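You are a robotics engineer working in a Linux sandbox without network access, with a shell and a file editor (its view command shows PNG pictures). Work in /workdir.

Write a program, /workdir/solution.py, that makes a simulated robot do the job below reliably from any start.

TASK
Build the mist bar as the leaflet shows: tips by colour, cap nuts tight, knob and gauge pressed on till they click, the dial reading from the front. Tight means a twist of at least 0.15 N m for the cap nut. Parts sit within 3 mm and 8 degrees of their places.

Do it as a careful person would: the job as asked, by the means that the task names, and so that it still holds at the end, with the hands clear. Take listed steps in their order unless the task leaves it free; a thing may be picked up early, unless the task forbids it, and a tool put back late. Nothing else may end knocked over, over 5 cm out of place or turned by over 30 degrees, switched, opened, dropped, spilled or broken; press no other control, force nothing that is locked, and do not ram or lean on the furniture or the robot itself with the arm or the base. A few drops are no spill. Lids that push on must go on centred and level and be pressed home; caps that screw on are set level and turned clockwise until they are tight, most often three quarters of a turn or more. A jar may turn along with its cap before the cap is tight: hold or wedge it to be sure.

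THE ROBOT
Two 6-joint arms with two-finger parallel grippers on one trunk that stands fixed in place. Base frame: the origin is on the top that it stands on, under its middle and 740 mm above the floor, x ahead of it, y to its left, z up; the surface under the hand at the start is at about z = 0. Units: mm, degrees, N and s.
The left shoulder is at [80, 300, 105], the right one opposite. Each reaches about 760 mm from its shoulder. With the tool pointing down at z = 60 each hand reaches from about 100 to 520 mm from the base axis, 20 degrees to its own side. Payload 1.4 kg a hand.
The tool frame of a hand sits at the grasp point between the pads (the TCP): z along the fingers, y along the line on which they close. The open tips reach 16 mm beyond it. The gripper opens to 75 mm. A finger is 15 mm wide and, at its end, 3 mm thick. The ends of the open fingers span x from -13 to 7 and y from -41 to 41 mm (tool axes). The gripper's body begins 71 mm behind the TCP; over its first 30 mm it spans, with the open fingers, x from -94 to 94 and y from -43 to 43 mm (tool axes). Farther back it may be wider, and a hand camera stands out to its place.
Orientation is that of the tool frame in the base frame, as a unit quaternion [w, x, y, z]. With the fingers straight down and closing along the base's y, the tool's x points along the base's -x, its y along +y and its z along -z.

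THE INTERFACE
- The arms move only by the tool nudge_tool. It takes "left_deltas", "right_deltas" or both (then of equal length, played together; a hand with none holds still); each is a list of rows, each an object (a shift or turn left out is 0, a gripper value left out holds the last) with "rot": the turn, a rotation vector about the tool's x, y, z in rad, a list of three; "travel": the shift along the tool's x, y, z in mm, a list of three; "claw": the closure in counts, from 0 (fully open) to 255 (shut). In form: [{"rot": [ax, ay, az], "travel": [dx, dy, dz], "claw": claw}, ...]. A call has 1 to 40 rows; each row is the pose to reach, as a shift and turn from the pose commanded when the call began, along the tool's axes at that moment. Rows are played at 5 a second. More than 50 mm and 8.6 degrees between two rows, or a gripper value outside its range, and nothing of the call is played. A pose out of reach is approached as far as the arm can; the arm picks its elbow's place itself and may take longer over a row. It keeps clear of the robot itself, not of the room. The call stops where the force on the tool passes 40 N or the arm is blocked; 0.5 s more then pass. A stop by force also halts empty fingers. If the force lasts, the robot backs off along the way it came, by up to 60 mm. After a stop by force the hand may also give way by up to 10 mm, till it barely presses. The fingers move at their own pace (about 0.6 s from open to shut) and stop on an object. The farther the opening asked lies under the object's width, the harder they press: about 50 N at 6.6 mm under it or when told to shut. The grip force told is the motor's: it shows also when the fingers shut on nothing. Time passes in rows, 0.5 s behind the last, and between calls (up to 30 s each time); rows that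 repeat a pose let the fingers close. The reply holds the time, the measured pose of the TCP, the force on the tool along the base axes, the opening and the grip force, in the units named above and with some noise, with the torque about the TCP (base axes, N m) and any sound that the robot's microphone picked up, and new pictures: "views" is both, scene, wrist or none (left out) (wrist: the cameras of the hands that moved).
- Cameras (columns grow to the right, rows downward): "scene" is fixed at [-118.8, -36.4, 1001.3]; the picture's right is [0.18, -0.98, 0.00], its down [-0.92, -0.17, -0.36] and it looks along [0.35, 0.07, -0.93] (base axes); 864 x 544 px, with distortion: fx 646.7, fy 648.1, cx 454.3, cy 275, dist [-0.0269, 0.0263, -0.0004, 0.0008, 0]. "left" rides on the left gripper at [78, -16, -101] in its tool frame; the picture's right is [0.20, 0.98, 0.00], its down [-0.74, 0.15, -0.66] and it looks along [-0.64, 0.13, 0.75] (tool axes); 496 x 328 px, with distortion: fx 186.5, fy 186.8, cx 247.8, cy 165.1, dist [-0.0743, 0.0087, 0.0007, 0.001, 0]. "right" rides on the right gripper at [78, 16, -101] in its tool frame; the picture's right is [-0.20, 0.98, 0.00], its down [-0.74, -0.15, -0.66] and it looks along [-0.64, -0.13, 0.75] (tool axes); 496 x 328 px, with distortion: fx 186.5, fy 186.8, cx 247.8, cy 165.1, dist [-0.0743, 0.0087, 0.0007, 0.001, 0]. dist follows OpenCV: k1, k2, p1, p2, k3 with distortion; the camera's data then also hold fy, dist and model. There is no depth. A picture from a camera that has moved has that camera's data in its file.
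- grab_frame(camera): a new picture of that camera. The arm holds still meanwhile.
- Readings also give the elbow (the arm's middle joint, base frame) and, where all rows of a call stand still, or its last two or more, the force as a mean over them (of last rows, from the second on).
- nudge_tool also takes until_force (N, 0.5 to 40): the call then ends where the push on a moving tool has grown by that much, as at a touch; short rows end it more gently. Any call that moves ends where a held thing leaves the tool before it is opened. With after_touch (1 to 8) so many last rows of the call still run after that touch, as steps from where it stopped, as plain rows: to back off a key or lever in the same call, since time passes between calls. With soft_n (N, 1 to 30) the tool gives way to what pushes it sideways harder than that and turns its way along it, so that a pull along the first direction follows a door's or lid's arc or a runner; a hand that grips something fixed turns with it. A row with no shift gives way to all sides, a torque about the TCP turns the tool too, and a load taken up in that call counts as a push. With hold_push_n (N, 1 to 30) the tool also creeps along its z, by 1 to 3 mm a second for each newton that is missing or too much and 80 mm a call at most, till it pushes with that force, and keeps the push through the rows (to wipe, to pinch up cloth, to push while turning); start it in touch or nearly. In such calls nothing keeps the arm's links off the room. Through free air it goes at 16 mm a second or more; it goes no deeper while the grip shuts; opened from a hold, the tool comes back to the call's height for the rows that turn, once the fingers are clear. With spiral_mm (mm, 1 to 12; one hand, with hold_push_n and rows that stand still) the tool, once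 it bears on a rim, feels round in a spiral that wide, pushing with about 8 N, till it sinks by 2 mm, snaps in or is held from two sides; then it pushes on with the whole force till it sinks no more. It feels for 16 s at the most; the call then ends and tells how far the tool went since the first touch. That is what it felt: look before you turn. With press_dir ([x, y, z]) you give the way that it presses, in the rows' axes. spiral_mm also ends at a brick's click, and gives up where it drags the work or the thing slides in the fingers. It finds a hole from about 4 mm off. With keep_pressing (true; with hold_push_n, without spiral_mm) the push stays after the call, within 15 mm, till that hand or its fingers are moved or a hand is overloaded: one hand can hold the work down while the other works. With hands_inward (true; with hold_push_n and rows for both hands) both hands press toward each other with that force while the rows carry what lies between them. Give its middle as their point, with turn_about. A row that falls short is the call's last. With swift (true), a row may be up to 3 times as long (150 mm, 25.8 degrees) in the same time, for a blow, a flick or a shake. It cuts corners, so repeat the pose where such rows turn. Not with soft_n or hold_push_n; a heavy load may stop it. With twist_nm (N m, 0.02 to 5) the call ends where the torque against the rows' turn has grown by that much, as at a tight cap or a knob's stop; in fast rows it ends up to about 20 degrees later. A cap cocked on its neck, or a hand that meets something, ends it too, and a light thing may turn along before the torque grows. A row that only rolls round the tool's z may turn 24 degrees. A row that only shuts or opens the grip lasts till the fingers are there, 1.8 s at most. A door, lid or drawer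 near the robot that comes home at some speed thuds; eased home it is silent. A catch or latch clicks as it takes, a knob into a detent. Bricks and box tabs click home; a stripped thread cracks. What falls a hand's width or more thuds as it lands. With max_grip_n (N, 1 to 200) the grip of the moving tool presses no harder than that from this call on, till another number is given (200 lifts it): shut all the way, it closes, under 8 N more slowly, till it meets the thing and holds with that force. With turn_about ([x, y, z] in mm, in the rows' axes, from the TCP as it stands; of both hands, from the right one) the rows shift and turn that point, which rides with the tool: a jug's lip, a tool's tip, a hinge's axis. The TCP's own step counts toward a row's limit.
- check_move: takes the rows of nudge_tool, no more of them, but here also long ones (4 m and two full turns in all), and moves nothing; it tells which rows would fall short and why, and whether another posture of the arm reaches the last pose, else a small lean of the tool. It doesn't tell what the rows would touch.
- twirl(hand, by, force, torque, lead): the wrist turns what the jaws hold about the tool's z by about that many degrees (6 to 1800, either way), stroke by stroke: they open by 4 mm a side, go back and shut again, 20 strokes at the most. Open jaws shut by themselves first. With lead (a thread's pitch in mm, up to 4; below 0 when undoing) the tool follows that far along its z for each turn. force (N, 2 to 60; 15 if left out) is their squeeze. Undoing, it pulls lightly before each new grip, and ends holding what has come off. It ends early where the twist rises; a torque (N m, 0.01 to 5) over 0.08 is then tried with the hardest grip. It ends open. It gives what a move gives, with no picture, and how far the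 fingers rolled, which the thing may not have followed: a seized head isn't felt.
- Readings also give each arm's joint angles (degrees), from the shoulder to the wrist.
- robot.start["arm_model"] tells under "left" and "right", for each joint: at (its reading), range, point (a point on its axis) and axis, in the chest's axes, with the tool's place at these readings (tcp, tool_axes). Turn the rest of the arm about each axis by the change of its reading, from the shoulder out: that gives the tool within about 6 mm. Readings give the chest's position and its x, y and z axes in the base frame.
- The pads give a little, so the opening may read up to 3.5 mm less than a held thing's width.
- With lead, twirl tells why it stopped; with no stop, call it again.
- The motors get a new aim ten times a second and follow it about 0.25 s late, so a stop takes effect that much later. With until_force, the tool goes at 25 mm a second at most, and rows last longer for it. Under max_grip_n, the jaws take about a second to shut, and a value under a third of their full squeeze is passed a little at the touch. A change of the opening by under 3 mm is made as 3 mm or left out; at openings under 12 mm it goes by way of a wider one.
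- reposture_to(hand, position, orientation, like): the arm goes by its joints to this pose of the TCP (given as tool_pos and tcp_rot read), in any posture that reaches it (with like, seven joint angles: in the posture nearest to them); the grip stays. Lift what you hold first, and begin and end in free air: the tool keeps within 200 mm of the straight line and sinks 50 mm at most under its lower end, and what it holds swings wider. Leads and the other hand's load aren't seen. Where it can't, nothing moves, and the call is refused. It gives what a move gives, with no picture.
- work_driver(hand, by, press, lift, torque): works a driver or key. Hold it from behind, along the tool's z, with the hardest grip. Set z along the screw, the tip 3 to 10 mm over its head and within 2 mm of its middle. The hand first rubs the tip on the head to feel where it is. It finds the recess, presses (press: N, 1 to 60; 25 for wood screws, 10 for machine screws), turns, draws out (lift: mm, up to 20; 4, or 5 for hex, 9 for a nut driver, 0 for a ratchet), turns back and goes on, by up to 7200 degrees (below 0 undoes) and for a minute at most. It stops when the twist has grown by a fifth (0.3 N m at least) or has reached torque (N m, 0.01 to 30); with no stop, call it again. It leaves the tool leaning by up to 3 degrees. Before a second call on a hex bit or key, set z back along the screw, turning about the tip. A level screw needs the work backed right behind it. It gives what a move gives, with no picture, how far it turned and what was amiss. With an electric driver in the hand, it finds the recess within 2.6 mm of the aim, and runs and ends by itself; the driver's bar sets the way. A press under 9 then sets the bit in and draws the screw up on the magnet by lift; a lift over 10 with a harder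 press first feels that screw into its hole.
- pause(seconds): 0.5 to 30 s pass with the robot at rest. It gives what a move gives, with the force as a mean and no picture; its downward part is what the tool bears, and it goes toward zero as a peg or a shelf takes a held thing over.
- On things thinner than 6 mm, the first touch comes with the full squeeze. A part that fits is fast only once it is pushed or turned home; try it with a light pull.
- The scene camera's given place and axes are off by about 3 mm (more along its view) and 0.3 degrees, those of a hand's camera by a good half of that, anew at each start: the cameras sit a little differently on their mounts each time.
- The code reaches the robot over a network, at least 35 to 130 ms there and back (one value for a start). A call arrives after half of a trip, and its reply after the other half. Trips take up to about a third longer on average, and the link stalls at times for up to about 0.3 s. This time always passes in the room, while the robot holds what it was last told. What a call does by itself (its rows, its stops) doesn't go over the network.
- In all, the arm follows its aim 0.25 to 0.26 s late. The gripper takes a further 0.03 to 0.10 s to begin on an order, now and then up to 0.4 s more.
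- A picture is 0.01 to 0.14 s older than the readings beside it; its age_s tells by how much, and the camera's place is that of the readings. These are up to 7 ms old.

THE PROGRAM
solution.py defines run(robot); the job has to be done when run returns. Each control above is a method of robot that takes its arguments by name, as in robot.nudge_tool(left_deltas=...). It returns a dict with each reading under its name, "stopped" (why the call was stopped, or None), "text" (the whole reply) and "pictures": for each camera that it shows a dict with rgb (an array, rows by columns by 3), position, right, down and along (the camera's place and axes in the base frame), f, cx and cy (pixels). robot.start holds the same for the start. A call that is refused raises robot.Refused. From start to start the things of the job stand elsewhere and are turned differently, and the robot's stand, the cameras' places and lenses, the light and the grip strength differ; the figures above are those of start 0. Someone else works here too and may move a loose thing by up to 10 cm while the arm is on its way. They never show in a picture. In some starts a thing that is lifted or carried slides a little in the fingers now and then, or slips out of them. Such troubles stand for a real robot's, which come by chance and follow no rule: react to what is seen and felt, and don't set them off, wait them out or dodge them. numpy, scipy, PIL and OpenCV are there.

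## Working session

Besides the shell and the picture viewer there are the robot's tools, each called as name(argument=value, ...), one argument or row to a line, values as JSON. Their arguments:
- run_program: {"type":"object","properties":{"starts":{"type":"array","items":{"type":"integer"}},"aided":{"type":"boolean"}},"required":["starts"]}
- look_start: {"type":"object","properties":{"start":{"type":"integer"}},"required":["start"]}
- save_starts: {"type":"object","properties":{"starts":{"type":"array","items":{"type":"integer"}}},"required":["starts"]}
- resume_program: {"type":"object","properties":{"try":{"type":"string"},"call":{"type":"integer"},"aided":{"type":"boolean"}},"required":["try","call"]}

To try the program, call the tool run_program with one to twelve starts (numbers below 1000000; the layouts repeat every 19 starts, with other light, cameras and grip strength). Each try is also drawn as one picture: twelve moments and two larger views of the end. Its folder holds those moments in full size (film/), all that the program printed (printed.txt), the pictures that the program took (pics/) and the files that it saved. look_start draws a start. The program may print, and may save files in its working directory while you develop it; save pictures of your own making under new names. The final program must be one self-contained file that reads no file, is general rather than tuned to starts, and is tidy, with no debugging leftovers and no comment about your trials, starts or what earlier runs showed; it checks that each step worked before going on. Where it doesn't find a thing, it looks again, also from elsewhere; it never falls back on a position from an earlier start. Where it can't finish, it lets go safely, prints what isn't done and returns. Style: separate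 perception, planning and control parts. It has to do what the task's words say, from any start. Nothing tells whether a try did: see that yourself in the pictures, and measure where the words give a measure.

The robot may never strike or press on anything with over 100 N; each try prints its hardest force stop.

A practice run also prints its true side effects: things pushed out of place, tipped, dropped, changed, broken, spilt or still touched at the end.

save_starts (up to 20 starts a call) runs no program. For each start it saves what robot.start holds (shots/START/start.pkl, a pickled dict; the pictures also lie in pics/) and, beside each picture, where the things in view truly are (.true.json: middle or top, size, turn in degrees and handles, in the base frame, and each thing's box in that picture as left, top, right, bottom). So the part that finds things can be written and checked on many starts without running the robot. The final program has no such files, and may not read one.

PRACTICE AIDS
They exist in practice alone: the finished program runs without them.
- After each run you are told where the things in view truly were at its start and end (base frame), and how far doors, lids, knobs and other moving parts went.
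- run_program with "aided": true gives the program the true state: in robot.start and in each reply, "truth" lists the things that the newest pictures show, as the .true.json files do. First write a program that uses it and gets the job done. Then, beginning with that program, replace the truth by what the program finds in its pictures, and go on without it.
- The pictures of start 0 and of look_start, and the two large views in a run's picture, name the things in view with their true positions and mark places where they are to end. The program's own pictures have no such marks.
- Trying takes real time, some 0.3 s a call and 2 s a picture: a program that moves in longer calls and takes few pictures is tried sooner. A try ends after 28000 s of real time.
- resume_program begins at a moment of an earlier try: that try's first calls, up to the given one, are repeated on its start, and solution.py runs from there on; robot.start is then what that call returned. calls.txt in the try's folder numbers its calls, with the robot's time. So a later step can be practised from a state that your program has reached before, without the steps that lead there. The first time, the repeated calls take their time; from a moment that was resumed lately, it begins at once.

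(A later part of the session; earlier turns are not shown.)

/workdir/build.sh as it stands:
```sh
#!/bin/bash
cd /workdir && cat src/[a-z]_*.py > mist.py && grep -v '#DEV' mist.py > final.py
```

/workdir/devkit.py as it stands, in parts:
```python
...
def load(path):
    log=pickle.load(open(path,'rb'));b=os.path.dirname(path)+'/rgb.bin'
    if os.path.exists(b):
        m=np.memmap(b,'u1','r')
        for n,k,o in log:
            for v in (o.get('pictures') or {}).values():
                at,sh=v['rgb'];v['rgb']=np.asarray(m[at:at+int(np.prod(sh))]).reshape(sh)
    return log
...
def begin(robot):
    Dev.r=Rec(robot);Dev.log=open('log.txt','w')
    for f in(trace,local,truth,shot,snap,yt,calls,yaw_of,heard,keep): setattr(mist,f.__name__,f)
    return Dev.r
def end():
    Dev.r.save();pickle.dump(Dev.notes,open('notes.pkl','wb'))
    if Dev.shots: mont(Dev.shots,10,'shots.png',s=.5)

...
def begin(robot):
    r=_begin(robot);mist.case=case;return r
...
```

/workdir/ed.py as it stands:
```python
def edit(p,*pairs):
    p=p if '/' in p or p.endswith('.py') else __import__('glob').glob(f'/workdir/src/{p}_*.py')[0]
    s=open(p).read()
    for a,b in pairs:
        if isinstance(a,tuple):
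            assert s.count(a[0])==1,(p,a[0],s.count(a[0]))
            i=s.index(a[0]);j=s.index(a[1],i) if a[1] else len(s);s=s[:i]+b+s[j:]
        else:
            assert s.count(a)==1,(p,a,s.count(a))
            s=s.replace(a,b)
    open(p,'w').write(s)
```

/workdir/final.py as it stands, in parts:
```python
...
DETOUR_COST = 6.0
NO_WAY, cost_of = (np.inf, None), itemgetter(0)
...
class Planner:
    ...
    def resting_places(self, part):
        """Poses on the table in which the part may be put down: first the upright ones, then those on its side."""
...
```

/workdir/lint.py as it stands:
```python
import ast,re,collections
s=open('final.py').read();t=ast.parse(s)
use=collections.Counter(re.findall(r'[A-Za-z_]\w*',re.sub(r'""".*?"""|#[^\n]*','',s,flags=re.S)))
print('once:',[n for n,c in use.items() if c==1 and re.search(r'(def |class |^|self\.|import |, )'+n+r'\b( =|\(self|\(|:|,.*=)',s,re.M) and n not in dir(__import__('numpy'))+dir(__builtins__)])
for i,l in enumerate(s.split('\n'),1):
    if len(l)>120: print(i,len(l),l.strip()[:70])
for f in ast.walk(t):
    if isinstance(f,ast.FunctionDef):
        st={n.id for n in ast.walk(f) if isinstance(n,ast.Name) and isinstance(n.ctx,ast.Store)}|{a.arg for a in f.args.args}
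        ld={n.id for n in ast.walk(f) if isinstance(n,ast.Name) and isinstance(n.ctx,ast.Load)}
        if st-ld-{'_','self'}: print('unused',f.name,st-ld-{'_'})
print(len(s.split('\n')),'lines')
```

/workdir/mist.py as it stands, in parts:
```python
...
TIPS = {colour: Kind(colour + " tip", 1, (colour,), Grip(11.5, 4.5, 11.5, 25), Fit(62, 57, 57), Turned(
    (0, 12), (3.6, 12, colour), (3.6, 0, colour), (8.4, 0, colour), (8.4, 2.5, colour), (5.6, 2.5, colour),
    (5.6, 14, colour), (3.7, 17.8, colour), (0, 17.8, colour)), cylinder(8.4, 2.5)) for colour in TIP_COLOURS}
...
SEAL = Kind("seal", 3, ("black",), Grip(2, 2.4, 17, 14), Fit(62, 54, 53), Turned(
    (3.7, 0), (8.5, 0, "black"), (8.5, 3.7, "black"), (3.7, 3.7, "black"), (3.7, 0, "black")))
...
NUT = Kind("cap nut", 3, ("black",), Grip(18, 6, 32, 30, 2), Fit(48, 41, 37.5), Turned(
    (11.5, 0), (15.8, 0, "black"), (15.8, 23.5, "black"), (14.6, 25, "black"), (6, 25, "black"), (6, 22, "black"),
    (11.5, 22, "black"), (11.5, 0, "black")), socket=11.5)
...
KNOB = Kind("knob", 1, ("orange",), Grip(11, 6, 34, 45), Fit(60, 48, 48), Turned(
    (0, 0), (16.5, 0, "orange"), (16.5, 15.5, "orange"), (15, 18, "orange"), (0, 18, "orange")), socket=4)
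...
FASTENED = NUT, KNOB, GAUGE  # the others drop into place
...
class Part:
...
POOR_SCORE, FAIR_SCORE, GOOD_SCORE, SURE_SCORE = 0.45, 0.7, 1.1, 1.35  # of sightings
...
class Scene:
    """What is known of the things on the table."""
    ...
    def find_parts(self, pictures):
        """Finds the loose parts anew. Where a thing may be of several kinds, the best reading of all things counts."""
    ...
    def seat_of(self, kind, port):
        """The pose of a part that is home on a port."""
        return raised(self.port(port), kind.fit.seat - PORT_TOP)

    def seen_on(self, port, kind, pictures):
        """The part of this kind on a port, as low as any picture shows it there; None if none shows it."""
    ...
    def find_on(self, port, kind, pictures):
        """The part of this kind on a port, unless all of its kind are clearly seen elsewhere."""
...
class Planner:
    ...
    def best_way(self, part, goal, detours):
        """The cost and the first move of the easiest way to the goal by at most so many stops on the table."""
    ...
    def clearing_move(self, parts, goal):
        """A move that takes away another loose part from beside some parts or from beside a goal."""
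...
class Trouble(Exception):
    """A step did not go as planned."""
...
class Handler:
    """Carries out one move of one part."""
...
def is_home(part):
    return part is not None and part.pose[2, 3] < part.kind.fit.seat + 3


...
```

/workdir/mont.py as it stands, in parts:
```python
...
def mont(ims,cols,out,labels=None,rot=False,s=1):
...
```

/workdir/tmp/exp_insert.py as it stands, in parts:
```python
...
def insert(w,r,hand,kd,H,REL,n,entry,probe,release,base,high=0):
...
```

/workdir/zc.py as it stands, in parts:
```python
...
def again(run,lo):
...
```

View /workdir/runs/041_start53/film.png

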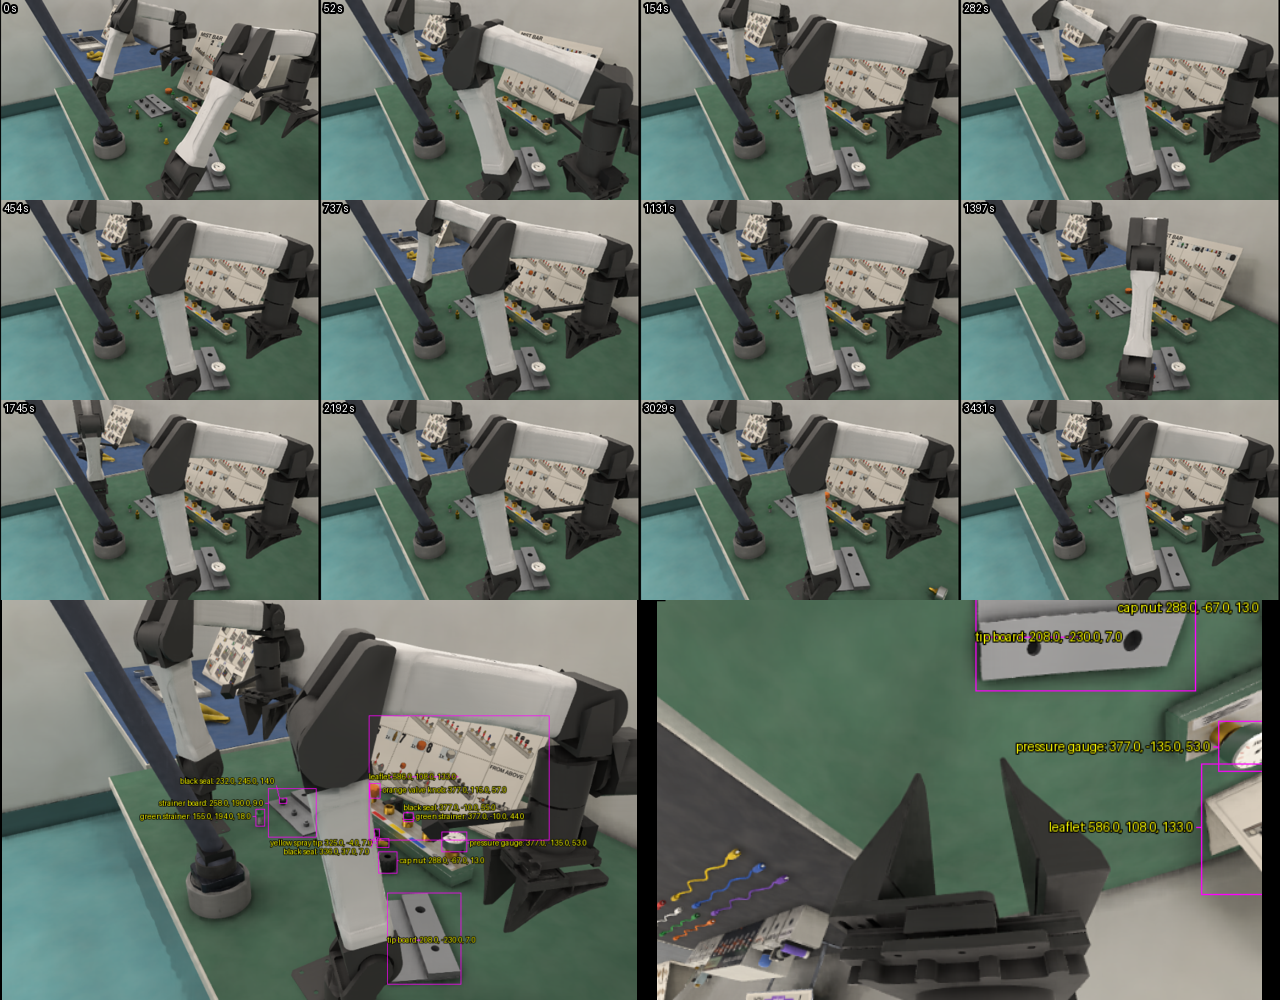

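```bash
cd /workdir; ls runs/041_start53 | head; sed -n 240,250p runs/041_start53/calls.txt | cut -c1-260; ls runs/041_start53/pics | grep png | awk 'NR>=1' | wc -l; ls runs/041_start53/pics | grep -E "^(24[0-9]|32[0-3])_" ; cat mont.py; grep -n "def truth" -A22 devkit.py
```

```text
calls.txt
film
film.png
log.pkl
log.txt
notes.pkl
pics
printed.txt
rgb.bin
shots.png
240 584.8 s nudge_tool
241 586.4 s nudge_tool
242 587.8 s nudge_tool
243 588.5 s nudge_tool
244 589.3 s nudge_tool
245 590.5 s nudge_tool
246 591.2 s nudge_tool
247 592.0 s nudge_tool
248 592.9 s nudge_tool
249 593.9 s nudge_tool
250 595.4 s nudge_tool
821
248_right.json
248_right.png
249_right.json
249_right.png
323_left.json
323_left.png
import sys,cv2,numpy as np,os
def mont(ims,cols,out,labels=None,rot=False,s=1):
    ims=[im.copy() for im in ims]
    if rot: ims=[np.ascontiguousarray(im[::-1,::-1]) for im in ims]
    if s!=1: ims=[cv2.resize(im,None,fx=s,fy=s,interpolation=cv2.INTER_CUBIC if s>1 else cv2.INTER_AREA) for im in ims]
    H=max(i.shape[0] for i in ims);W=max(i.shape[1] for i in ims)
    ims=[cv2.copyMakeBorder(i,0,H-i.shape[0],0,W-i.shape[1],cv2.BORDER_CONSTANT) for i in ims]
    if labels:
        for im,l in zip(ims,labels): cv2.putText(im,str(l),(3,14),0,.5,(0,255,255),1,cv2.LINE_AA)
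    while len(ims)%cols: ims.append(np.zeros_like(ims[0]))
    cv2.imwrite(out,np.vstack([np.hstack(ims[i:i+cols]) for i in range(0,len(ims),cols)]))
if __name__=='__main__':
    fs=sys.argv[3:]
    mont([cv2.imread(f) for f in fs],int(sys.argv[1]),'tmp/m.png',[os.path.basename(f)[:-4] for f in fs],s=float(sys.argv[2]))
23:    def truth(s): return merged_truth(s.log)
24-def load(path):
25-    log=pickle.load(open(path,'rb'));b=os.path.dirname(path)+'/rgb.bin'
26-    if os.path.exists(b):
27-        m=np.memmap(b,'u1','r')
28-        for n,k,o in log:
29-            for v in (o.get('pictures') or {}).values():
30-                at,sh=v['rgb'];v['rgb']=np.asarray(m[at:at+int(np.prod(sh))]).reshape(sh)
31-    return log
32-NAME={'green strainer':STRAINER,'black seal':SEAL,'cap nut':NUT,'brass valve spool':SPOOL,'orange valve knob':KNOB,'pressure gauge':GAUGE,**{c+' spray tip':TIPS[c] for c in TIPS}}
33-def merged_truth(log):
34-    T=[]
35-    for n,k,o in log:
36-        for t in o.get('truth') or []:
37-            T=[u for u in T if not(u['name']==t['name'] and (norm(np.array(u['centre'])-t['centre'])<8 or t['name'] not in('green strainer','black seal','cap nut')))]+[t]
38-    return T
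39-class Fake:
40-    def __init__(s,start): s.start=start
41-def replay(path):
42-    log=load(path);hands={h:Hand(Fake(log[0][2]),h) for h in('left','right')};pics=[]
43-    for h in hands.values(): h.picture.side=h.side;h.picture.call=0;pics.append(h.picture)
44-    for i,(n,k,o) in enumerate(log[1:],1):
45-        if 'left_tool_pos' in o:
--
87:def truth_of(r,kind,near):
88-    T=[t for t in (r.log[-1][2].get('truth') or []) if NAME.get(t['name']) is kind]
89-    if not T: return None
90-    t=min(T,key=lambda t:norm(np.array(t['centre'])-near));return t
91-def tstr(r,kind,near):
92-    t=truth_of(r,kind,near)
93-    return 'T?' if t is None or norm(np.array(t['centre'])-near)>40 else 'T%s t%d z%s'%(np.round(np.array(t['centre'])-near,1).tolist(),t['tilt'],t['foot_top_z'])
94-
95-AIMS=[]
96-def log_aims():
97-    old=Hand.play
98-    def play(s,path,*a,**k):
99-        before=s.joints.copy();ok=old(s,path,*a,**k);r=s.reply
100-        AIMS.append(dict(side=s.side,before=before,aim=np.array(path[-1]),q=s.joints.copy(),F=r[s.side+'_force'],M=r.get(s.side+'_mean force'),T=r[s.side+'_ft_torque'],ok=ok,k=list(k),t=r['time_s'],n=len(path)))
101-        return ok
102-    Hand.play=play
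103-
104-class Replay:
105-    Refused=RuntimeError
106-    def __init__(s,path): s.log=load(path);s.start=s.log[0][2];s.i=0
107-    def __getattr__(s,name):
108-        def f(**k):
109-            s.i+=1;assert s.log[s.i][0]==name,(s.i,name,s.log[s.i][0]);return s.log[s.i][2]
--
120:def truth(kind,near,hand=None):
121-    t=truth_of(Dev.r,kind,near)
122-    if t is None or norm(np.array(t['centre'])-near)>40: return 'T?'
123-    d=np.array(t['centre'])-near
124-    return 'T%s t%d z%d-%d'%(local(hand,d-(1.3,.3,0)) if hand else '(%.1f %.1f %.1f)'%tuple(d),t['tilt'],*t['foot_top_z'])
125-def snap(hand,items,c,tag):
126-    im=np.ascontiguousarray(draw(hand.look(),items,4,c,36));cv2.putText(im,tag,(3,18),0,.7,(0,255,255),1,cv2.LINE_AA);Dev.shots.append(im)
127-def shot(h,port): snap(h.hand,[(h.kind.shape,h.shown[0])],h.shown[0][:3,3],h.kind.name[:6]+' %d'%len(Dev.r.log))
128-def keep(tag,**k): Dev.notes.append(pickle.loads(pickle.dumps(dict(tag=tag,call=len(Dev.r.log)-1,**k))))
129-def calls(): return len(Dev.r.log)
130-def yaw_of(kind,near):
131-    t=truth_of(Dev.r,kind,near);return t and 'yaw %d'%t['yaw']
132-def heard(hand): return hand.reply['text'].partition('heard:')[2].split('\n')[0]
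133-def begin(robot):
134-    Dev.r=Rec(robot);Dev.log=open('log.txt','w')
135-    for f in(trace,local,truth,shot,snap,yt,calls,yaw_of,heard,keep): setattr(mist,f.__name__,f)
136-    return Dev.r
137-def end():
138-    Dev.r.save();pickle.dump(Dev.notes,open('notes.pkl','wb'))
139-    if Dev.shots: mont(Dev.shots,10,'shots.png',s=.5)
140-
141-def holds(run):
142-    """each hold of a run: dict with kind, note, and the list of (picture, note, truth)"""
```

```bash
cd /workdir; cat > q1.py <<'EOF'
import sys,devkit,cv2,numpy as np
from mont import mont
log=devkit.load(sys.argv[1]+'/log.pkl')
ims=[];lab=[]
for c in map(int,sys.argv[2:]):
    for i in range(c-6,c+2):
        n,k,o=log[i]
        side='left' if 'left_deltas' in k or k.get('hand')=='left' else 'right'
        print(i,n,side,o[side+'_tool_pos'],o[side+'_width'],o[side+'_grip_force'],o[side+'_force'],k.get('max_grip_n'),[r.get('claw') for r in k.get(side+'_deltas',[])][:1],list(o.get('pictures') or {}))
        for s,v in (o.get('pictures') or {}).items():
            if i>=c-4: ims.append(np.ascontiguousarray(v['rgb'][60:328,120:400,::-1]));lab.append(i)
mont(ims,3,'tmp/m.png',lab,s=1.5)
EOF
python q1.py runs/041_start53 246 323
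```

```text
240 nudge_tool left [324.6, 11.2, 40.7] 26.0 0.1 [-0.2, 0.7, 0.9] None [] ['left']
241 nudge_tool left [323.2, 12.0, 20.3] 26.0 0.1 [2.0, -0.9, 0.6] None [] []
242 nudge_tool left [322.6, 13.2, 15.1] 26.0 0.1 [-2.5, 2.5, 2.7] None [] []
243 nudge_tool left [322.7, 13.2, 15.6] 26.0 0.0 [-0.7, 0.2, -1.0] None [] ['left']
244 nudge_tool left [323.1, 13.1, 16.0] 26.0 0.1 [0.0, 0.5, -0.2] None [] ['left']
245 nudge_tool left [323.7, 13.8, 16.0] 15.3 21.0 [2.7, -2.6, 2.0] 25 [] []
246 nudge_tool left [323.7, 14.2, 15.6] 15.3 20.6 [-0.2, -0.1, 1.4] None [] []
247 nudge_tool left [323.8, 14.1, 15.7] 15.3 20.5 [-1.1, 1.5, 0.8] None [] []
317 nudge_tool left [327.3, 8.9, 102.9] 26.0 0.0 [0.1, 0.1, 1.2] None [] []
318 reposture_to left [328.0, 9.4, 103.2] 26.0 0.1 [0.2, 0.0, 0.3] None [] []
319 nudge_tool left [327.9, 9.3, 103.1] 26.0 0.1 [-0.3, 0.7, 0.2] None [] ['left']
320 nudge_tool left [323.2, 10.9, 40.5] 26.0 0.1 [-0.4, 0.1, 0.7] None [] ['left']
321 nudge_tool left [321.3, 11.9, 18.0] 26.0 0.0 [-1.8, 0.3, 1.2] None [] ['left']
322 nudge_tool left [321.3, 11.6, 18.5] 14.9 20.5 [2.5, 0.3, 0.0] 25 [] []
323 nudge_tool left [321.4, 11.8, 18.2] 14.9 20.7 [0.7, 0.0, 0.4] None [] []
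324 nudge_tool left [321.6, 12.0, 18.1] 14.9 20.4 [-0.2, 0.1, 0.5] None [] []
```

View /workdir/tmp/m.png

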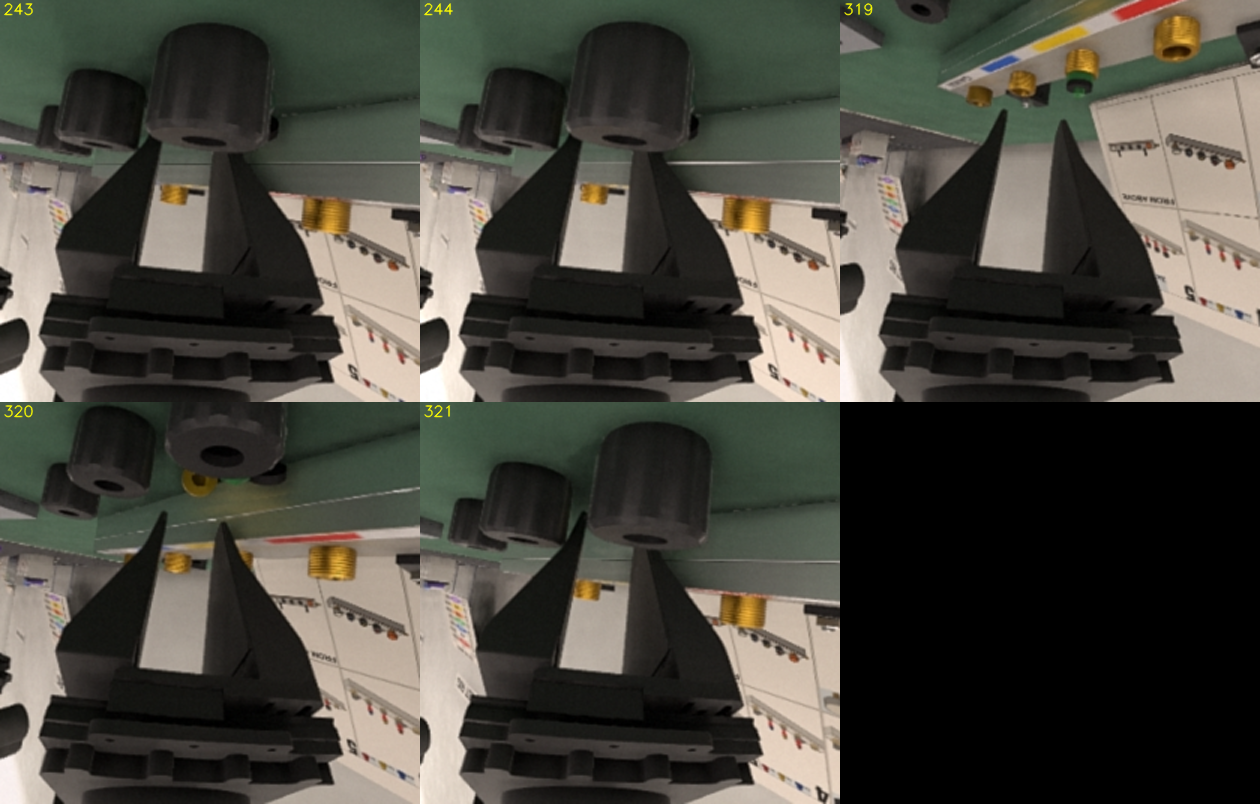

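```bash
cd /workdir; python - <<'EOF'
from ed import edit
edit('f',
 ('''        for rests in self.resting_places(part) if detours else []:
            if min(ways, default=NO_WAY, key=cost_of)[0] < (2 if part.upright else np.inf) * DETOUR_COST:
                break
''','''        for stops, rests in zip(range(1, detours + 1), self.resting_places(part)):
            if min(ways, default=NO_WAY, key=cost_of)[0] < 2 * stops * DETOUR_COST:
                break
'''),
 ('''            if cost < (np.inf if detours else 2 * DETOUR_COST):
                break
''','''            if cost < 2 * (detours + 1) * DETOUR_COST:
                break
'''))
EOF
./build.sh; grep -n "def next_move" -A14 final.py; for s in 54 55 56; do echo == $s; grep -a "^[a-z ]* [0-4] \(left\|right\)\|FORCED\|TROUBLE" runs/041_start$s/log.txt | cut -c1-150 | grep -a -A3 "FORCED DROP seal"; done
```

```text
1687:    def next_move(self, kind, goals):
1688-        """The first move of the easiest way to bring a part of this kind to the first goal; None if there is no way."""
1689-        parts = [part for part in self.scene.loose if part.kind is kind]
1690-        choices = [part for part in parts if part.score > GOOD_SCORE - 0.15] or parts
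1691-        if len(choices) > 1:
1692-            choices = [self.best_choice(choices, goals)]
1693-        for detours in range(3):
1694-            cost, move = min([NO_WAY] + [self.best_way(part, goals[0], detours) for part in choices], key=cost_of)
1695-            if cost < 2 * (detours + 1) * DETOUR_COST:
1696-                break
1697-            choices = parts if detours else choices
1698-        return move or self.clearing_move(parts, goals[0])
1699-
1700-    def clearing_move(self, parts, goal):
1701-        """A move that takes away another loose part from beside some parts or from beside a goal."""
== 54
FORCED DROP seal [277.47  26.22 103.95]
TROUBLE dropped 122
seal 2 left -150/-10 -150/-10 cost 7.4 [274.31  33.67   1.85] -> [326.2  -10.53  53.  ] call 155
yellow tip 2 right 60/10 45/10 cost 1.6 [159.17 -69.46   8.9 ] -> [326.2  -10.53  57.  ] call 227
== 55
FORCED DROP seal [224.68  51.26 104.93]
TROUBLE dropped 145
seal 2 right 75/10 45/10 cost 6.3 [226.37  57.96  15.84] -> [375.62 -60.37  53.  ] call 175
TROUBLE the right hand was stopped in row 2 (right hand): the held thing left the tool; the commanded pose is now the measured one 186
== 56
FORCED DROP seal [ 295.53 -103.24  105.09]
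TROUBLE dropped 121
seal 2 right 30/0 0/0 cost 2.1 [190.34  47.21  13.85] -> [ 326.17 -160.11   53.  ] call 149
yellow tip 2 right -60/0 30/0 cost 3.2 [ 188.43 -340.06   12.89] -> [ 326.17 -160.11   57.  ] call 181
```

```bash
cd /workdir; python - <<'EOF'
from ed import edit
edit('f',
 ('''        for detours in range(3):
            cost, move = min([NO_WAY] + [self.best_way(part, goals[0], detours) for part in choices], key=cost_of)
            if cost < 2 * (detours + 1) * DETOUR_COST:
                break
            choices = parts if detours else choices
        return move or self.clearing_move(parts, goals[0])
''','''        ways = [NO_WAY]
        for detours in range(3):
            ways += [self.best_way(part, goals[0], detours) for part in (choices if detours < 2 else parts)]
            cost, move = min(ways, key=cost_of)
            if cost < 2 * (detours + 1) * DETOUR_COST:
                break
        return move or self.clearing_move(parts, goals[0])
'''))
EOF
./build.sh; awk '/FORCED DROP seal/{f=1} f{print; n++} n>42{exit}' runs/041_start55/log.txt | grep -v propped | cut -c1-170; awk '/FORCED DROP seal/{f=1} f{print; n++} n>32{exit}' runs/041_start54/log.txt | grep -v propped| cut -c1-170; python q1.py runs/041_start55 186
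```

```text
FORCED DROP seal [224.68  51.26 104.93]
TROUBLE dropped 145
LOOK AGAIN 148
seal 2 right 75/10 45/10 cost 6.3 [226.37  57.96  15.84] -> [375.62 -60.37  53.  ] call 175
   track 1.51 (1.0 0.9 0.0) T(1.2 -2.2 0.2) t0 z14-18
   track 1.67 (0.0 0.8 -0.0) T(2.0 -2.4 0.2) t0 z14-18
  floor 1.0 err 2.2 [1.6, 3.9, 5.0]
   track 1.51 (-0.8 0.5 -0.0) T(2.7 -1.8 -2.0) t0 z14-18
  take tries 1 miss [-0.03 -0.35  0.31]
  STOP stopped in row 2 (right hand): the held thing left the tool; the commanded pose is now the 186
TROUBLE the right hand was stopped in row 2 (right hand): the held thing left the tool; the commanded pose is now the measured one 186
LOOK AGAIN 191
seal 2 left -60/-10 -165/-10 cost 7.7 [225.21  60.86  15.84] -> [375.62 -60.37  53.  ] call 216
   track 0.89 (3.5 -1.5 0.0) T(0.4 1.0 6.2) t90 z11-33
   track 0.94 (2.8 1.9 0.0) T(-2.7 2.5 6.2) t90 z11-33
  floor 1.0 err 0.9 [-2.7, 3.1, 3.6]
   track 1.00 (-2.7 -1.1 -0.0) T(-0.4 0.7 5.2) t90 z11-33
   track 0.95 (2.4 2.2 0.0) T(-3.4 1.6 5.2) t90 z11-33
   track 1.00 (-2.3 -2.6 -0.0) T(-0.1 0.9 5.2) t90 z11-33
   track 1.05 (-0.2 -0.8 -0.0) T(0.8 1.2 5.2) t90 z11-33
  take tries 4 miss [-0.97 -0.47 -0.17]
TROUBLE the fingers did not close on the seal 229
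LOOK AGAIN 234
seal 2 right 45/0 -30/0 cost 8.4 [224.83  60.42  15.84] -> [375.62 -60.37  53.  ] call 259
   track 1.00 (-0.7 0.4 -0.0) T(1.9 -2.2 6.2) t90 z11-33
   track 1.31 (2.5 -0.4 0.0) T(-0.1 -3.7 6.2) t90 z11-33
  floor 1.0 err 2.1 [-0.1, -1.1, 4.2]
   track 1.26 (-0.5 0.1 -0.0) T(0.2 -3.4 4.0) t90 z11-33
   track 1.22 (0.1 0.1 0.0) T(0.2 -3.5 4.0) t90 z11-33
  take tries 2 miss [ 0.35 -0.31 -0.43]
  closed 13.7 mid [ 0.25 -0.5  14.86] T(-0.8 -3.5 4.0) t91 z11-33
   slip? 1.12/1.16 [-0.24 -0.22 -0.57] 13 T(-1.4 -3.2 2.8) t91 z37-60
   slip? 1.34/1.34 [-0.07 -0.18  0.  ] 0 T(-4.0 -1.4 5.6) t78 z83-105
  carry 15/13 276
   hover 1 (-0.8 -3.8 -1.6) lean 2 T(-5.7 0.7 5.5) t78 z60-81
   rim z 1.1 then (0.9 -3.7 0.0) T(-5.1 1.1 4.2) t78 z57-79
FORCED DROP seal [277.47  26.22 103.95]
TROUBLE dropped 122
LOOK AGAIN 125
seal 2 left -150/-10 -150/-10 cost 7.4 [274.31  33.67   1.85] -> [326.2  -10.53  53.  ] call 155
   track 1.36 (0.7 0.4 0.0) T(1.2 1.0 0.2) t180 z0-4
   track 1.44 (0.6 -0.0 0.0) T(1.7 1.3 0.2) t180 z0-4
  floor 1.0 err 1.2 [-2.0, 2.9, 2.2]
   track 1.14 (0.1 0.1 0.0) T(1.7 1.4 -1.0) t180 z0-4
   track 1.21 (0.1 -0.6 -0.0) T(2.1 0.9 -1.0) t180 z0-4
   track 1.20 (-0.5 -0.0 -0.0) T(1.7 0.6 -1.0) t180 z0-4
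  take tries 3 miss [ 0.3   1.13 -0.13]
  closed 13.7 mid [ 2.72  0.4  16.66] T(5.7 1.6 -1.0) t179 z0-4
   slip? 1.36/1.36 [-0.19 -0.29  0.29] -0 T(0.7 0.4 -0.5) t178 z29-33
   slip? 1.33/1.33 [-0.18 -0.04  0.27] -0 T(-0.4 1.1 -0.0) t180 z87-91
  carry -150/-11 174
   hover 3 (-0.1 -3.9 -1.9) lean 0 T(0.5 0.1 1.2) t180 z65-69
   rim z 1.7 then (0.4 -2.9 0.1) T(0.5 0.3 0.2) t176 z61-67
   hover 4 (-0.1 -0.3 -3.5) lean 1 T(0.8 0.1 -0.3) t176 z65-70
  peck 0.6 [-1.1, 2.3, 0.6]
   rim z 1.1 then (1.4 -0.7 0.0) T(2.3 -0.3 -0.8) t175 z60-66
   hover 3 (-0.7 -0.0 -3.4) lean 2 T(1.0 -0.1 -1.3) t176 z63-69
  peck -0.1 [2.1, -3.4, 2.1]
   rim z 0.9 then (2.0 -0.5 -0.0) T(2.8 -0.1 -1.9) t173 z59-65
   hover 4 (-0.4 -0.5 -3.0) lean 2 T(2.7 -0.3 -1.9) t174 z62-68
  peck 0.4 [-0.8, 1.7, -0.2]
180 nudge_tool right [224.5, 58.4, 37.2] 31.0 0.1 [0.0, -0.4, -1.4] None [] []
181 nudge_tool right [223.4, 57.8, 35.0] 31.0 0.1 [1.6, 3.9, 5.0] None [] []
182 nudge_tool right [223.8, 57.8, 35.7] 31.0 0.0 [-0.9, -3.1, 0.4] None [] ['right']
183 nudge_tool right [223.7, 57.7, 35.5] 31.0 0.1 [1.0, 0.3, 2.6] None [] []
184 nudge_tool right [224.0, 57.6, 35.6] 16.1 0.3 [-1.2, 0.0, -0.2] 2.5 [] []
185 nudge_tool right [224.2, 57.4, 35.5] 2.2 7.7 [-1.2, -0.5, 0.9] None [] []
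186 nudge_tool right [222.8, 57.9, 35.0] 3.1 7.7 [1.3, 0.3, 2.9] None [] []
187 nudge_tool right [222.1, 58.0, 35.4] 3.4 6.4 [-1.7, -3.8, -0.7] None [] []
```

View /workdir/tmp/m.png

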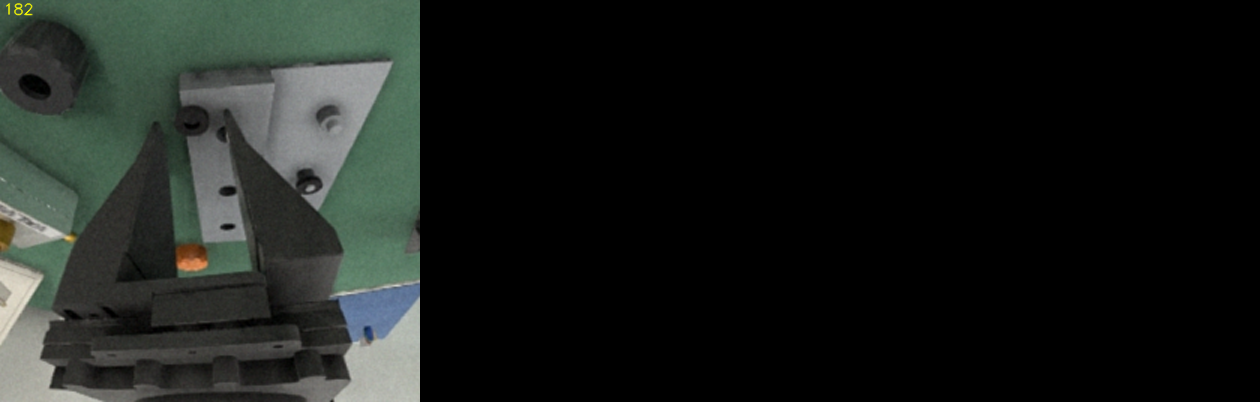

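```bash
cd /workdir; awk '/FORCED DROP seal/{f=1} f{n++; if(n>42) print} n>85{exit}' runs/041_start55/log.txt | grep -v "propped\|hover\|track" | cut -c1-170
```

```text
   rim z 1.1 then (0.9 -3.7 0.0) T(-5.1 1.1 4.2) t78 z57-79
  peck 0.0 [-0.6, -0.9, 2.5]
   rim z -0.9 then (-1.4 0.6 -0.0) T(-6.5 0.9 5.1) t76 z58-80
  peck 6.5 [-2.1, -0.9, -0.5]
  sunk 1 -0.7 tips 53.1 T(-5.0 -0.9 5.8) t77 z50-72
  home? T(-6.0 0.6 6.1) t90 z50-72 yaw -89
   seen_on 1.39 0.75 0.0
yellow tip 2 right 60/10 45/10 cost 2.0 [ 301.94 -255.78   12.89] -> [375.62 -60.37  57.  ] call 298
  floor 7.0 err -0.8 [-2.3, -0.8, 4.5]
  take tries 2 miss [0.33 1.02 0.17]
  closed 9.9 mid [-0.59 -0.18 15.14] T(1.8 -1.4 1.9) t1 z4-23
   slip? 1.47/1.47 [-0.02  0.11 -0.06] 0 T(1.6 -0.9 1.5) t1 z34-52
FORCED DROP yellow tip [ 325.06 -193.75  111.81]
TROUBLE dropped 319
LOOK AGAIN 322
yellow tip 2 right 0/10 15/10 cost 2.8 [ 317.63 -196.46    8.9 ] -> [375.62 -60.37  57.  ] call 345
  floor 7.0 err -0.8 [-3.6, -1.3, 3.7]
  take tries 3 miss [-0.68 -0.17  0.13]
  closed 9.9 mid [ 1.52 -0.4  14.71] T(2.4 -0.8 0.9) t1 z0-19
   slip? 1.49/1.49 [-0.37 -0.16 -0.31] 0 T(2.3 -0.1 0.7) t1 z30-48
   slip? 1.48/1.48 [-0.12  0.05  0.07] 0 T(1.8 -1.1 0.8) t1 z89-108
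  carry 15/10 363
   slip? 1.44/1.44 [-0.02 -0.06  0.08] 0 T(1.0 0.4 1.3) t1 z74-92
   slip? 1.42/1.42 [ 0.07 -0.12 -0.04] 0 T(2.4 -1.6 1.5) t0 z68-86
   slip? 1.40/1.40 [ 0.02 -0.    0.  ] 0 T(2.4 -1.5 1.7) t1 z68-86
   slip? 1.39/1.39 [-0.09  0.15  0.1 ] 0 T(1.2 -0.7 2.0) t1 z68-86
   slip? 1.42/1.42 [-0.04  0.03  0.03] 0 T(2.0 -0.5 1.9) t1 z67-86
   slip? 1.41/1.41 [ 0.24  0.01 -0.31] 0 T(-3.0 -0.5 6.9) t3 z68-87
   rim z -5.4 then (-9.0 -8.0 -0.3) T(-4.7 1.5 5.8) t3 z68-87
   slip? 1.40/1.40 [ 0.19  0.1  -0.28] 0 T(-3.5 0.2 6.0) t3 z68-87
   slip? 1.42/1.42 [ 0.14 -0.03 -0.34] 0 T(-3.2 -0.6 5.4) t4 z70-89
```

```bash
cd /workdir; awk '/FORCED DROP seal/{f=1} f{n++; if(n>85) print} n>260{exit}' runs/041_start55/log.txt | grep -v "propped\|hover\|track\|slip?\|floor\|take tries" | cut -c1-150 | head -70
```

```text
  peck 4.2 [-1.9, -1.2, -0.1]
  sunk 0 0.8 tips 69.2 T(-2.9 0.1 5.3) t5 z62-81
  home? T? yaw 6
   seen_on 0.27 0.00 -4.6
LOOK AGAIN 386
yellow tip 2 left 0/30 -45/30 cost 14.5 [334.6  -61.29   8.9 ] -> [375.62 -60.37  57.  ] call 413
TROUBLE the yellow tip is not where it was 421
LOOK AGAIN 426
yellow tip 2 right 0/30 15/30 cost 17.1 [334.56 -61.49   8.9 ] -> [375.62 -60.37  57.  ] call 451
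  closed 9.9 mid [ 4.19  0.49 15.98] T(5.7 -0.7 1.1) t0 z1-19
  carry 15/30 470
   rim z -1.1 then (-5.2 -6.5 0.0) T(-0.4 -0.3 0.2) t1 z62-80
  peck 5.9 [-0.5, -2.5, -0.5]
  sunk 0 -0.9 tips 64.3 T(1.0 -1.7 1.0) t2 z57-75
  home? T(0.1 0.0 -0.9) t0 z56-74 yaw 19
   seen_on 1.52 0.92 -1.2
cap nut 2 right 60/0 0/0 cost 1.1 [269.36   4.9   12.5 ] -> [375.62 -60.37  37.5 ] call 486
  closed 30.5 mid [-3.92 -0.29 15.16] T(2.7 -1.0 1.5) t1 z1-27
FORCED DROP cap nut [313.66 -23.76 116.85]
TROUBLE dropped 502
LOOK AGAIN 505
cap nut 2 right 15/10 -30/10 cost 2.7 [315.69 -11.65  12.5 ] -> [375.62 -60.37  37.5 ] call 529
  closed 30.6 mid [-3.34 -0.73 16.81] T(4.2 -1.6 0.5) t0 z1-26
  carry -30/10 542
  depth 7.5 T(-1.4 -1.4 2.7) t0 z43-68
  stroke 0 [371.41 -56.73  67.92] -30/11 T(0.0 0.1 5.5) t0 z43-68 yaw 100 
  stroke 11 [370.15 -55.61  67.23] -30/10 T(0.0 0.1 1.5) t0 z39-64 yaw -159 
  stroke 12 [370.45 -56.32  67.33] -30/10 T(0.0 0.1 1.5) t0 z38-63 yaw 112 
  stroke 13 [370.45 -55.92  67.42] -30/10 T(0.0 0.1 0.5) t0 z38-63 yaw 23 
  STOP stopped in row 15 (right hand): the torque grew by the amount asked; the commanded pose is 623
   turned 85 30.8 yaw -63
  stroke 14 [370.83 -56.58  68.94] -27/11 T(0.0 0.1 0.5) t0 z37-62 yaw -63 
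  STOP stopped in row 7 (right hand): the torque grew by the amount asked; the commanded pose is  628
   turned 24 30.3 yaw -71
  stroke 15 [371.86 -61.67  67.57] 35/10 T(0.1 0.0 0.5) t0 z37-62 yaw -71 
  home? T(0.1 0.0 0.0) t0 z37-62 yaw -71
   seen_on 1.54 0.87 -0.4
spool 0 right 30/20 45/20 cost 5.4 [ 182.79 -393.95   18.75] -> [376.16  64.63  22.  ] call 632
  closed 12.9 mid [-0.5  -0.08 14.86] T(0.9 -1.0 0.3) t0 z0-38
FORCED DROP spool [323.71 -54.95 119.26]
TROUBLE dropped 650
LOOK AGAIN 653
NO MOVE spool []
LOOK AGAIN 676
spool 0 right 75/24 90/24 cost 7.0 [319.6  -20.98   6.9 ] -> [160.   -35.25   6.9 ] call 704
  closed 12.9 mid [ 1.83 -0.31 11.6 ] T(1.1 -1.7 0.2) t90 z-2-16
  carry 90/24 721
  put down 1.36 [0.02 1.   0.  ] T(3.1 -4.2 0.1) t90 z-2-16
spool 0 left -91/46 15/-44 cost 9.4 [158.89 -15.84   6.9 ] -> [144. -16.   0.] call 729
  closed 12.9 mid [-0.86  0.24 16.2 ] T(2.1 -1.8 -1.4) t90 z-2-16
  carry 15/-45 748
  put down 1.62 [0. 0. 1.] T(3.2 -1.2 0.3) t0 z0-38
spool 0 left -60/0 45/0 cost 1.3 [141.76 -15.77  18.75] -> [376.16  64.63  22.  ] call 756
  closed 12.9 mid [ 0.68  0.5  12.06] T(1.3 0.4 0.3) t0 z0-38
  carry 45/0 772
   rim z 2.1 then (1.0 -3.7 0.1) T(-0.4 0.2 -0.2) t2 z48-86
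  peck 6.4 [-7.5, 3.9, -2.8]
  sunk 1 -0.2 tips 48.4 T(0.1 0.7 1.0) t2 z36-74
  home? T(-0.3 0.4 -0.2) t0 z22-60 yaw -139
   seen_on 1.18 0.86 0.3
knob 0 left -15/0 45/0 cost 0.8 [318.23 241.01   9.  ] -> [376.16  64.63  48.  ] call 789
  closed 33.1 mid [ 0.24  0.12 11.77] T(1.4 -0.7 0.7) t0 z0-18
FORCED DROP knob [357.64 116.51 113.79]
TROUBLE dropped 811
LOOK AGAIN 814
knob 0 left -15/0 -120/0 cost 1.8 [368.13 232.03   9.  ] -> [376.16  64.63  48.  ] call 838
  closed 33.1 mid [ 0.23  0.1  12.41] T(0.8 0.4 1.1) t0 z0-18
  carry -120/0 854
   rim z -1.2 then (-0.4 -4.0 -0.2) T(0.7 -0.3 -0.2) t1 z60-79
  peck 6.3 [-5.2, 5.3, -2.7]
```

View /workdir/runs/041_start55/shots.png

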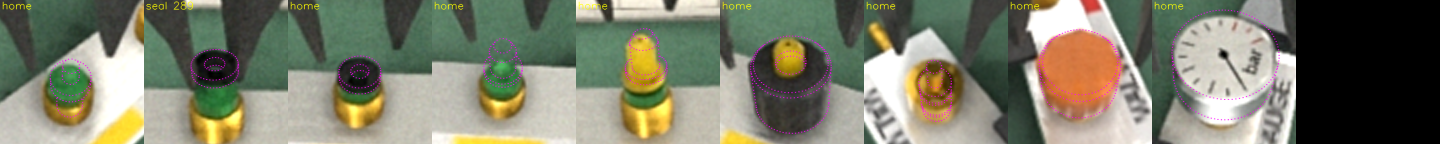

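```bash
cd /workdir; cat src/j_job.py | sed -n 40,80p | cut -c1-200; python - <<'EOF'
from ed import edit
edit('e',
 ('''    def may_hold(self, kind, point, slack=0):''','''    def lost_from(self, port, pictures):
        """The top part of a port if the pictures no longer show it there; it then counts as missing again."""
        stack = self.stacks[port]
        top = stack.pop() if stack else None
        if top and self.seen_on(port, top.kind, pictures):
            return stack.append(top)
        return top

    def may_hold(self, kind, point, slack=0):'''))
EOF
```

```text
        return False


def do_step(worker, kind, port, later_ports):
    """Brings one part to its port, finding it anew after any trouble. Tells whether it is seen to be home."""
    scene = worker.scene
    for _ in range(MOVES_PER_STEP):
        move = worker.planner.next_move(kind, [scene.seat_of(kind, each) for each in (port, *later_ports)])
        if not move: trace('NO MOVE', kind.name, [(p.middle, p.axis) for p in scene.loose if p.kind is kind])  #DEV
        done = move is not None and try_move(worker, move, port)
        if done and is_on_table(move.goal):
            continue
        if done: snap(worker.busy, [(kind.shape, scene.seat_of(kind, port))], scene.port(port)[:3, 3] + (0, 0, 10), 'home'); trace('  home?', truth(kind, apply(scene.seat_of(kind, port), kind.shape.mi
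        if done and is_home(scene.seen_on(port, kind, [worker.busy.look()])):
            return True
        if move is None:
            worker.dislodge(kind)
        trace('LOOK AGAIN', calls())  #DEV
        pictures = worker.look_again()
        part = scene.find_on(port, kind, pictures) if (kind, port) in worker.offered else None
        if is_home(part) and (done or kind not in FASTENED):
            return True
        if part:
            scene.loose.append(part)
    return False


def run(robot):
    worker = Worker(robot)
    if not worker.survey():
        print("Not done: the bar was not found.")
        return
    steps, blocked = leaflet_steps(worker.scene.patch_colours), set()
    for number, (kind, port) in enumerate(steps, 1):
        later_ports = [other for each, other in steps[number:] if each is kind and other not in blocked]
        if port not in blocked and do_step(worker, kind, port, later_ports):
            worker.scene.stacks[port].append(Part(kind, worker.scene.seat_of(kind, port)))
        else:
            blocked.add(port)
            print(f"Not done: the {kind.name} on port {port + 1} from the left.")
    worker.park()
```

```bash
cd /workdir; python - <<'EOF'
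from ed import edit
edit('e',
 (('    def lost_from(','    def may_hold('),'''    def lost_from(self, port, pictures):
        """The top part of a port if the pictures show it on the table instead; it then counts as loose again."""
        stack, loose = self.stacks[port], self.loose
        self.stacks[port] = stack[:-1]
        if stack and not self.seen_on(port, stack[-1].kind, pictures):
            self.find_parts(pictures)
            if any(part.kind is stack[-1].kind and part.score > GOOD_SCORE for part in self.loose):
                return stack[-1]
        self.stacks[port], self.loose = stack, loose
        return None

'''))
edit('j',
 ('def do_step(worker, kind, port, later_ports):\n','def bring_home(worker, kind, port, later_ports):\n'),
 ('''        part = scene.find_on(port, kind, pictures) if (kind, port) in worker.offered else None
        if is_home(part) and (done or kind not in FASTENED):
            return True
        if part:
            scene.loose.append(part)
    return False
''','''        if (kind, port) not in worker.offered:
            continue
        part = scene.find_on(port, kind, pictures)
        if is_home(part) and (done or kind not in FASTENED):
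            return True
        if part:
            scene.loose.append(part)
        elif (lost := scene.lost_from(port, pictures)) and not do_step(worker, lost.kind, port):
            return False
    return False


def do_step(worker, kind, port, later_ports=()):
    """Fits one part and takes note of it. Tells whether that worked."""
    done = bring_home(worker, kind, port, later_ports)
    if done:
        worker.scene.stacks[port].append(Part(kind, worker.scene.seat_of(kind, port)))
    return done
'''),
 ('''        if port not in blocked and do_step(worker, kind, port, later_ports):
            worker.scene.stacks[port].append(Part(kind, worker.scene.seat_of(kind, port)))
        else:
''','''        if port in blocked or not do_step(worker, kind, port, later_ports):
'''))
EOF
./build.sh; python lint.py; cat > dev_lost.py <<'EOF'
import sys
sys.path.insert(0,'/workdir')
import devkit,mist,numpy as np
from mist import *
def run(robot):
    r=devkit.begin(robot)
    steps=mist.leaflet_steps;mist.leaflet_steps=lambda c:[s for s in steps(c) if s[1] in (0,2)]
    bh=mist.bring_home;skip=[SEAL];trouble=[*TIPS.values(),NUT,KNOB]
    def fake(w,kind,port,later):
        if kind in skip:
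            skip.remove(kind);w.scene.loose=[p for p in w.scene.loose if p.kind is not kind];return True
        return bh(w,kind,port,later)
    mist.bring_home=fake
    miss=Handler.miss
    def m(s,port):
        o=miss(s,port)
        if s.kind in trouble: trouble.remove(s.kind);raise Trouble('forced')
        return o
    Handler.miss=m
    lf=Scene.lost_from
    def l(s,port,pics):
        o=lf(s,port,pics);print('lost?',port,o and o.kind.name);return o
    Scene.lost_from=l
    try: mist.run(r)
    finally: devkit.end()
EOF
cp dev_lost.py solution.py
```

```text
once: ['run']
2508 lines
```

run_program(
  starts=[57,58],
  aided=true,
)

```text
start 57: the program ran to its end; ended at 3715 s after 1692 calls; force stops 0; side effects: none; picture: runs/042_start57/film.png
truly, at the start (base frame, mm): green strainer middle [447.0, 53.0, 18.0], turned 67.0 degrees; black seal middle [138.0, 180.0, 14.0], turned -104.0 degrees; red spray tip middle [247.0, -274.0, 13.0], turned -104.0 degrees; green strainer middle [157.0, 232.0, 8.0], turned 3.0 degrees; black seal middle [124.0, 127.0, 14.0], turned -104.0 degrees; yellow spray tip middle [274.0, -187.0, 13.0], turned 83.0 degrees; green strainer middle [334.0, 148.0, 18.0], turned -13.0 degrees; black seal middle [110.0, 74.0, 14.0], turned -104.0 degrees; blue spray tip middle [260.0, -221.0, 13.0], turned -104.0 degrees; brass valve spool middle [188.0, -139.0, 19.0], turned 89.0 degrees; cap nut middle [277.0, 121.0, 13.0], turned -172.0 degrees; cap nut middle [277.0, 33.0, 13.0], turned -97.0 degrees; cap nut middle [252.0, -33.0, 13.0], turned 89.0 degrees; orange valve knob middle [387.0, 363.0, 9.0], turned 127.0 degrees; pressure gauge middle [309.0, -274.0, 23.0], turned -104.0 degrees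; tip board middle [291.0, -229.0, 7.0], turned -104.0 degrees
truly, at the end (base frame, mm): red spray tip middle [247.0, -274.0, 13.0], turned -104.0 degrees; yellow spray tip middle [377.0, 40.0, 66.0], turned 39.0 degrees; green strainer middle [334.0, 148.0, 18.0], turned -13.0 degrees; blue spray tip middle [260.0, -221.0, 13.0], turned -104.0 degrees; cap nut middle [276.0, 283.0, 13.0], turned -140.0 degrees; cap nut middle [377.0, 40.0, 55.0], turned -141.0 degrees; cap nut middle [185.0, -24.0, 13.0], turned 61.0 degrees; orange valve knob middle [377.0, 165.0, 57.0], turned 67.0 degrees; pressure gauge middle [309.0, -274.0, 23.0], turned -104.0 degrees; tip board middle [291.0, -229.0, 7.0], turned -104.0 degrees; strainer board middle [149.0, 120.0, 9.0], turned -104.0 degrees; leaflet middle [576.0, 98.0, 133.0], turned -89.0 degrees
Trying again, as forced.
lost? 2 seal
Trying again, as forced.
lost? 2 None
Trying again, as the right hand was stopped in row 1 (right hand): the held thing left the tool; the commanded pose is now the measured one.
Trying again, as the cap nut does not drop onto its thread.
Trying again, as the cap nut does not drop onto its thread.
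Trying again, as the cap nut does not drop onto its thread.
Trying again, as the cap nut does not drop onto its thread.
Trying again, as the cap nut does not drop onto its thread.
Trying again, as the cap nut does not drop onto its thread.
lost? 2 None
Trying again, as the cap nut does not drop onto its thread.
Trying again, as the cap nut does not drop onto its thread.
Trying again, as the cap nut does not drop onto its thread.
Trying again, as the cap nut does not drop onto its thread.
lost? 2 None
Trying again, as the cap nut does not drop onto its thread.
Trying again, as the cap nut does not drop onto its thread.
Trying again, as the cap nut does not drop onto its thread.
Trying again, as the cap nut does not drop onto its thread.
lost? 2 None
Not done: the cap nut on port 3 from the left.
Trying again, as forced.
lost? 0 None

start 58: the program ran to its end; ended at 1037 s after 474 calls; force stops 0; side effects: none; picture: runs/042_start58/film.png
truly, at the start (base frame, mm): green strainer middle [434.0, 304.0, 18.0], turned -176.0 degrees; red spray tip middle [319.0, -376.0, 13.0], turned -111.0 degrees; green strainer middle [109.0, 73.0, 18.0], turned -130.0 degrees; yellow spray tip middle [138.0, -48.0, 9.0], turned 26.0 degrees; green strainer middle [429.0, 164.0, 18.0], turned 99.0 degrees; blue spray tip middle [338.0, -324.0, 13.0], turned -111.0 degrees; brass valve spool middle [407.0, 92.0, 19.0], turned 137.0 degrees; cap nut middle [218.0, -3.0, 13.0], turned -151.0 degrees; cap nut middle [301.0, -69.0, 13.0], turned -87.0 degrees; cap nut middle [195.0, -59.0, 13.0], turned -86.0 degrees; orange valve knob middle [367.0, 204.0, 9.0], turned 110.0 degrees; pressure gauge middle [380.0, -383.0, 23.0], turned -111.0 degrees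; tip board middle [368.0, -335.0, 7.0], turned -111.0 degrees; strainer board middle [258.0, 140.0, 9.0], turned -90.0 degrees; leaflet middle [578.0, 25.0, 133.0], turned -88.0 degrees
truly, at the end (base frame, mm): green strainer middle [434.0, 304.0, 18.0], turned -176.0 degrees; red spray tip middle [319.0, -376.0, 13.0], turned -111.0 degrees; black seal middle [232.0, 140.0, 14.0], turned -90.0 degrees; yellow spray tip middle [377.0, -60.0, 66.0], turned 7.0 degrees; green strainer middle [429.0, 164.0, 18.0], turned 99.0 degrees; blue spray tip middle [338.0, -324.0, 13.0], turned -111.0 degrees; cap nut middle [257.0, -2.0, 13.0], turned -151.0 degrees; cap nut middle [301.0, -69.0, 13.0], turned -87.0 degrees; cap nut middle [377.0, -60.0, 51.0], turned -148.0 degrees; orange valve knob middle [377.0, 65.0, 57.0], turned 20.0 degrees; pressure gauge middle [380.0, -383.0, 23.0], turned -111.0 degrees; tip board middle [368.0, -335.0, 7.0], turned -111.0 degrees; strainer board middle [258.0, 140.0, 9.0], turned -90.0 degrees
Trying again, as forced.
lost? 2 seal
Trying again, as forced.
lost? 2 None
Trying again, as forced.
lost? 0 None
```

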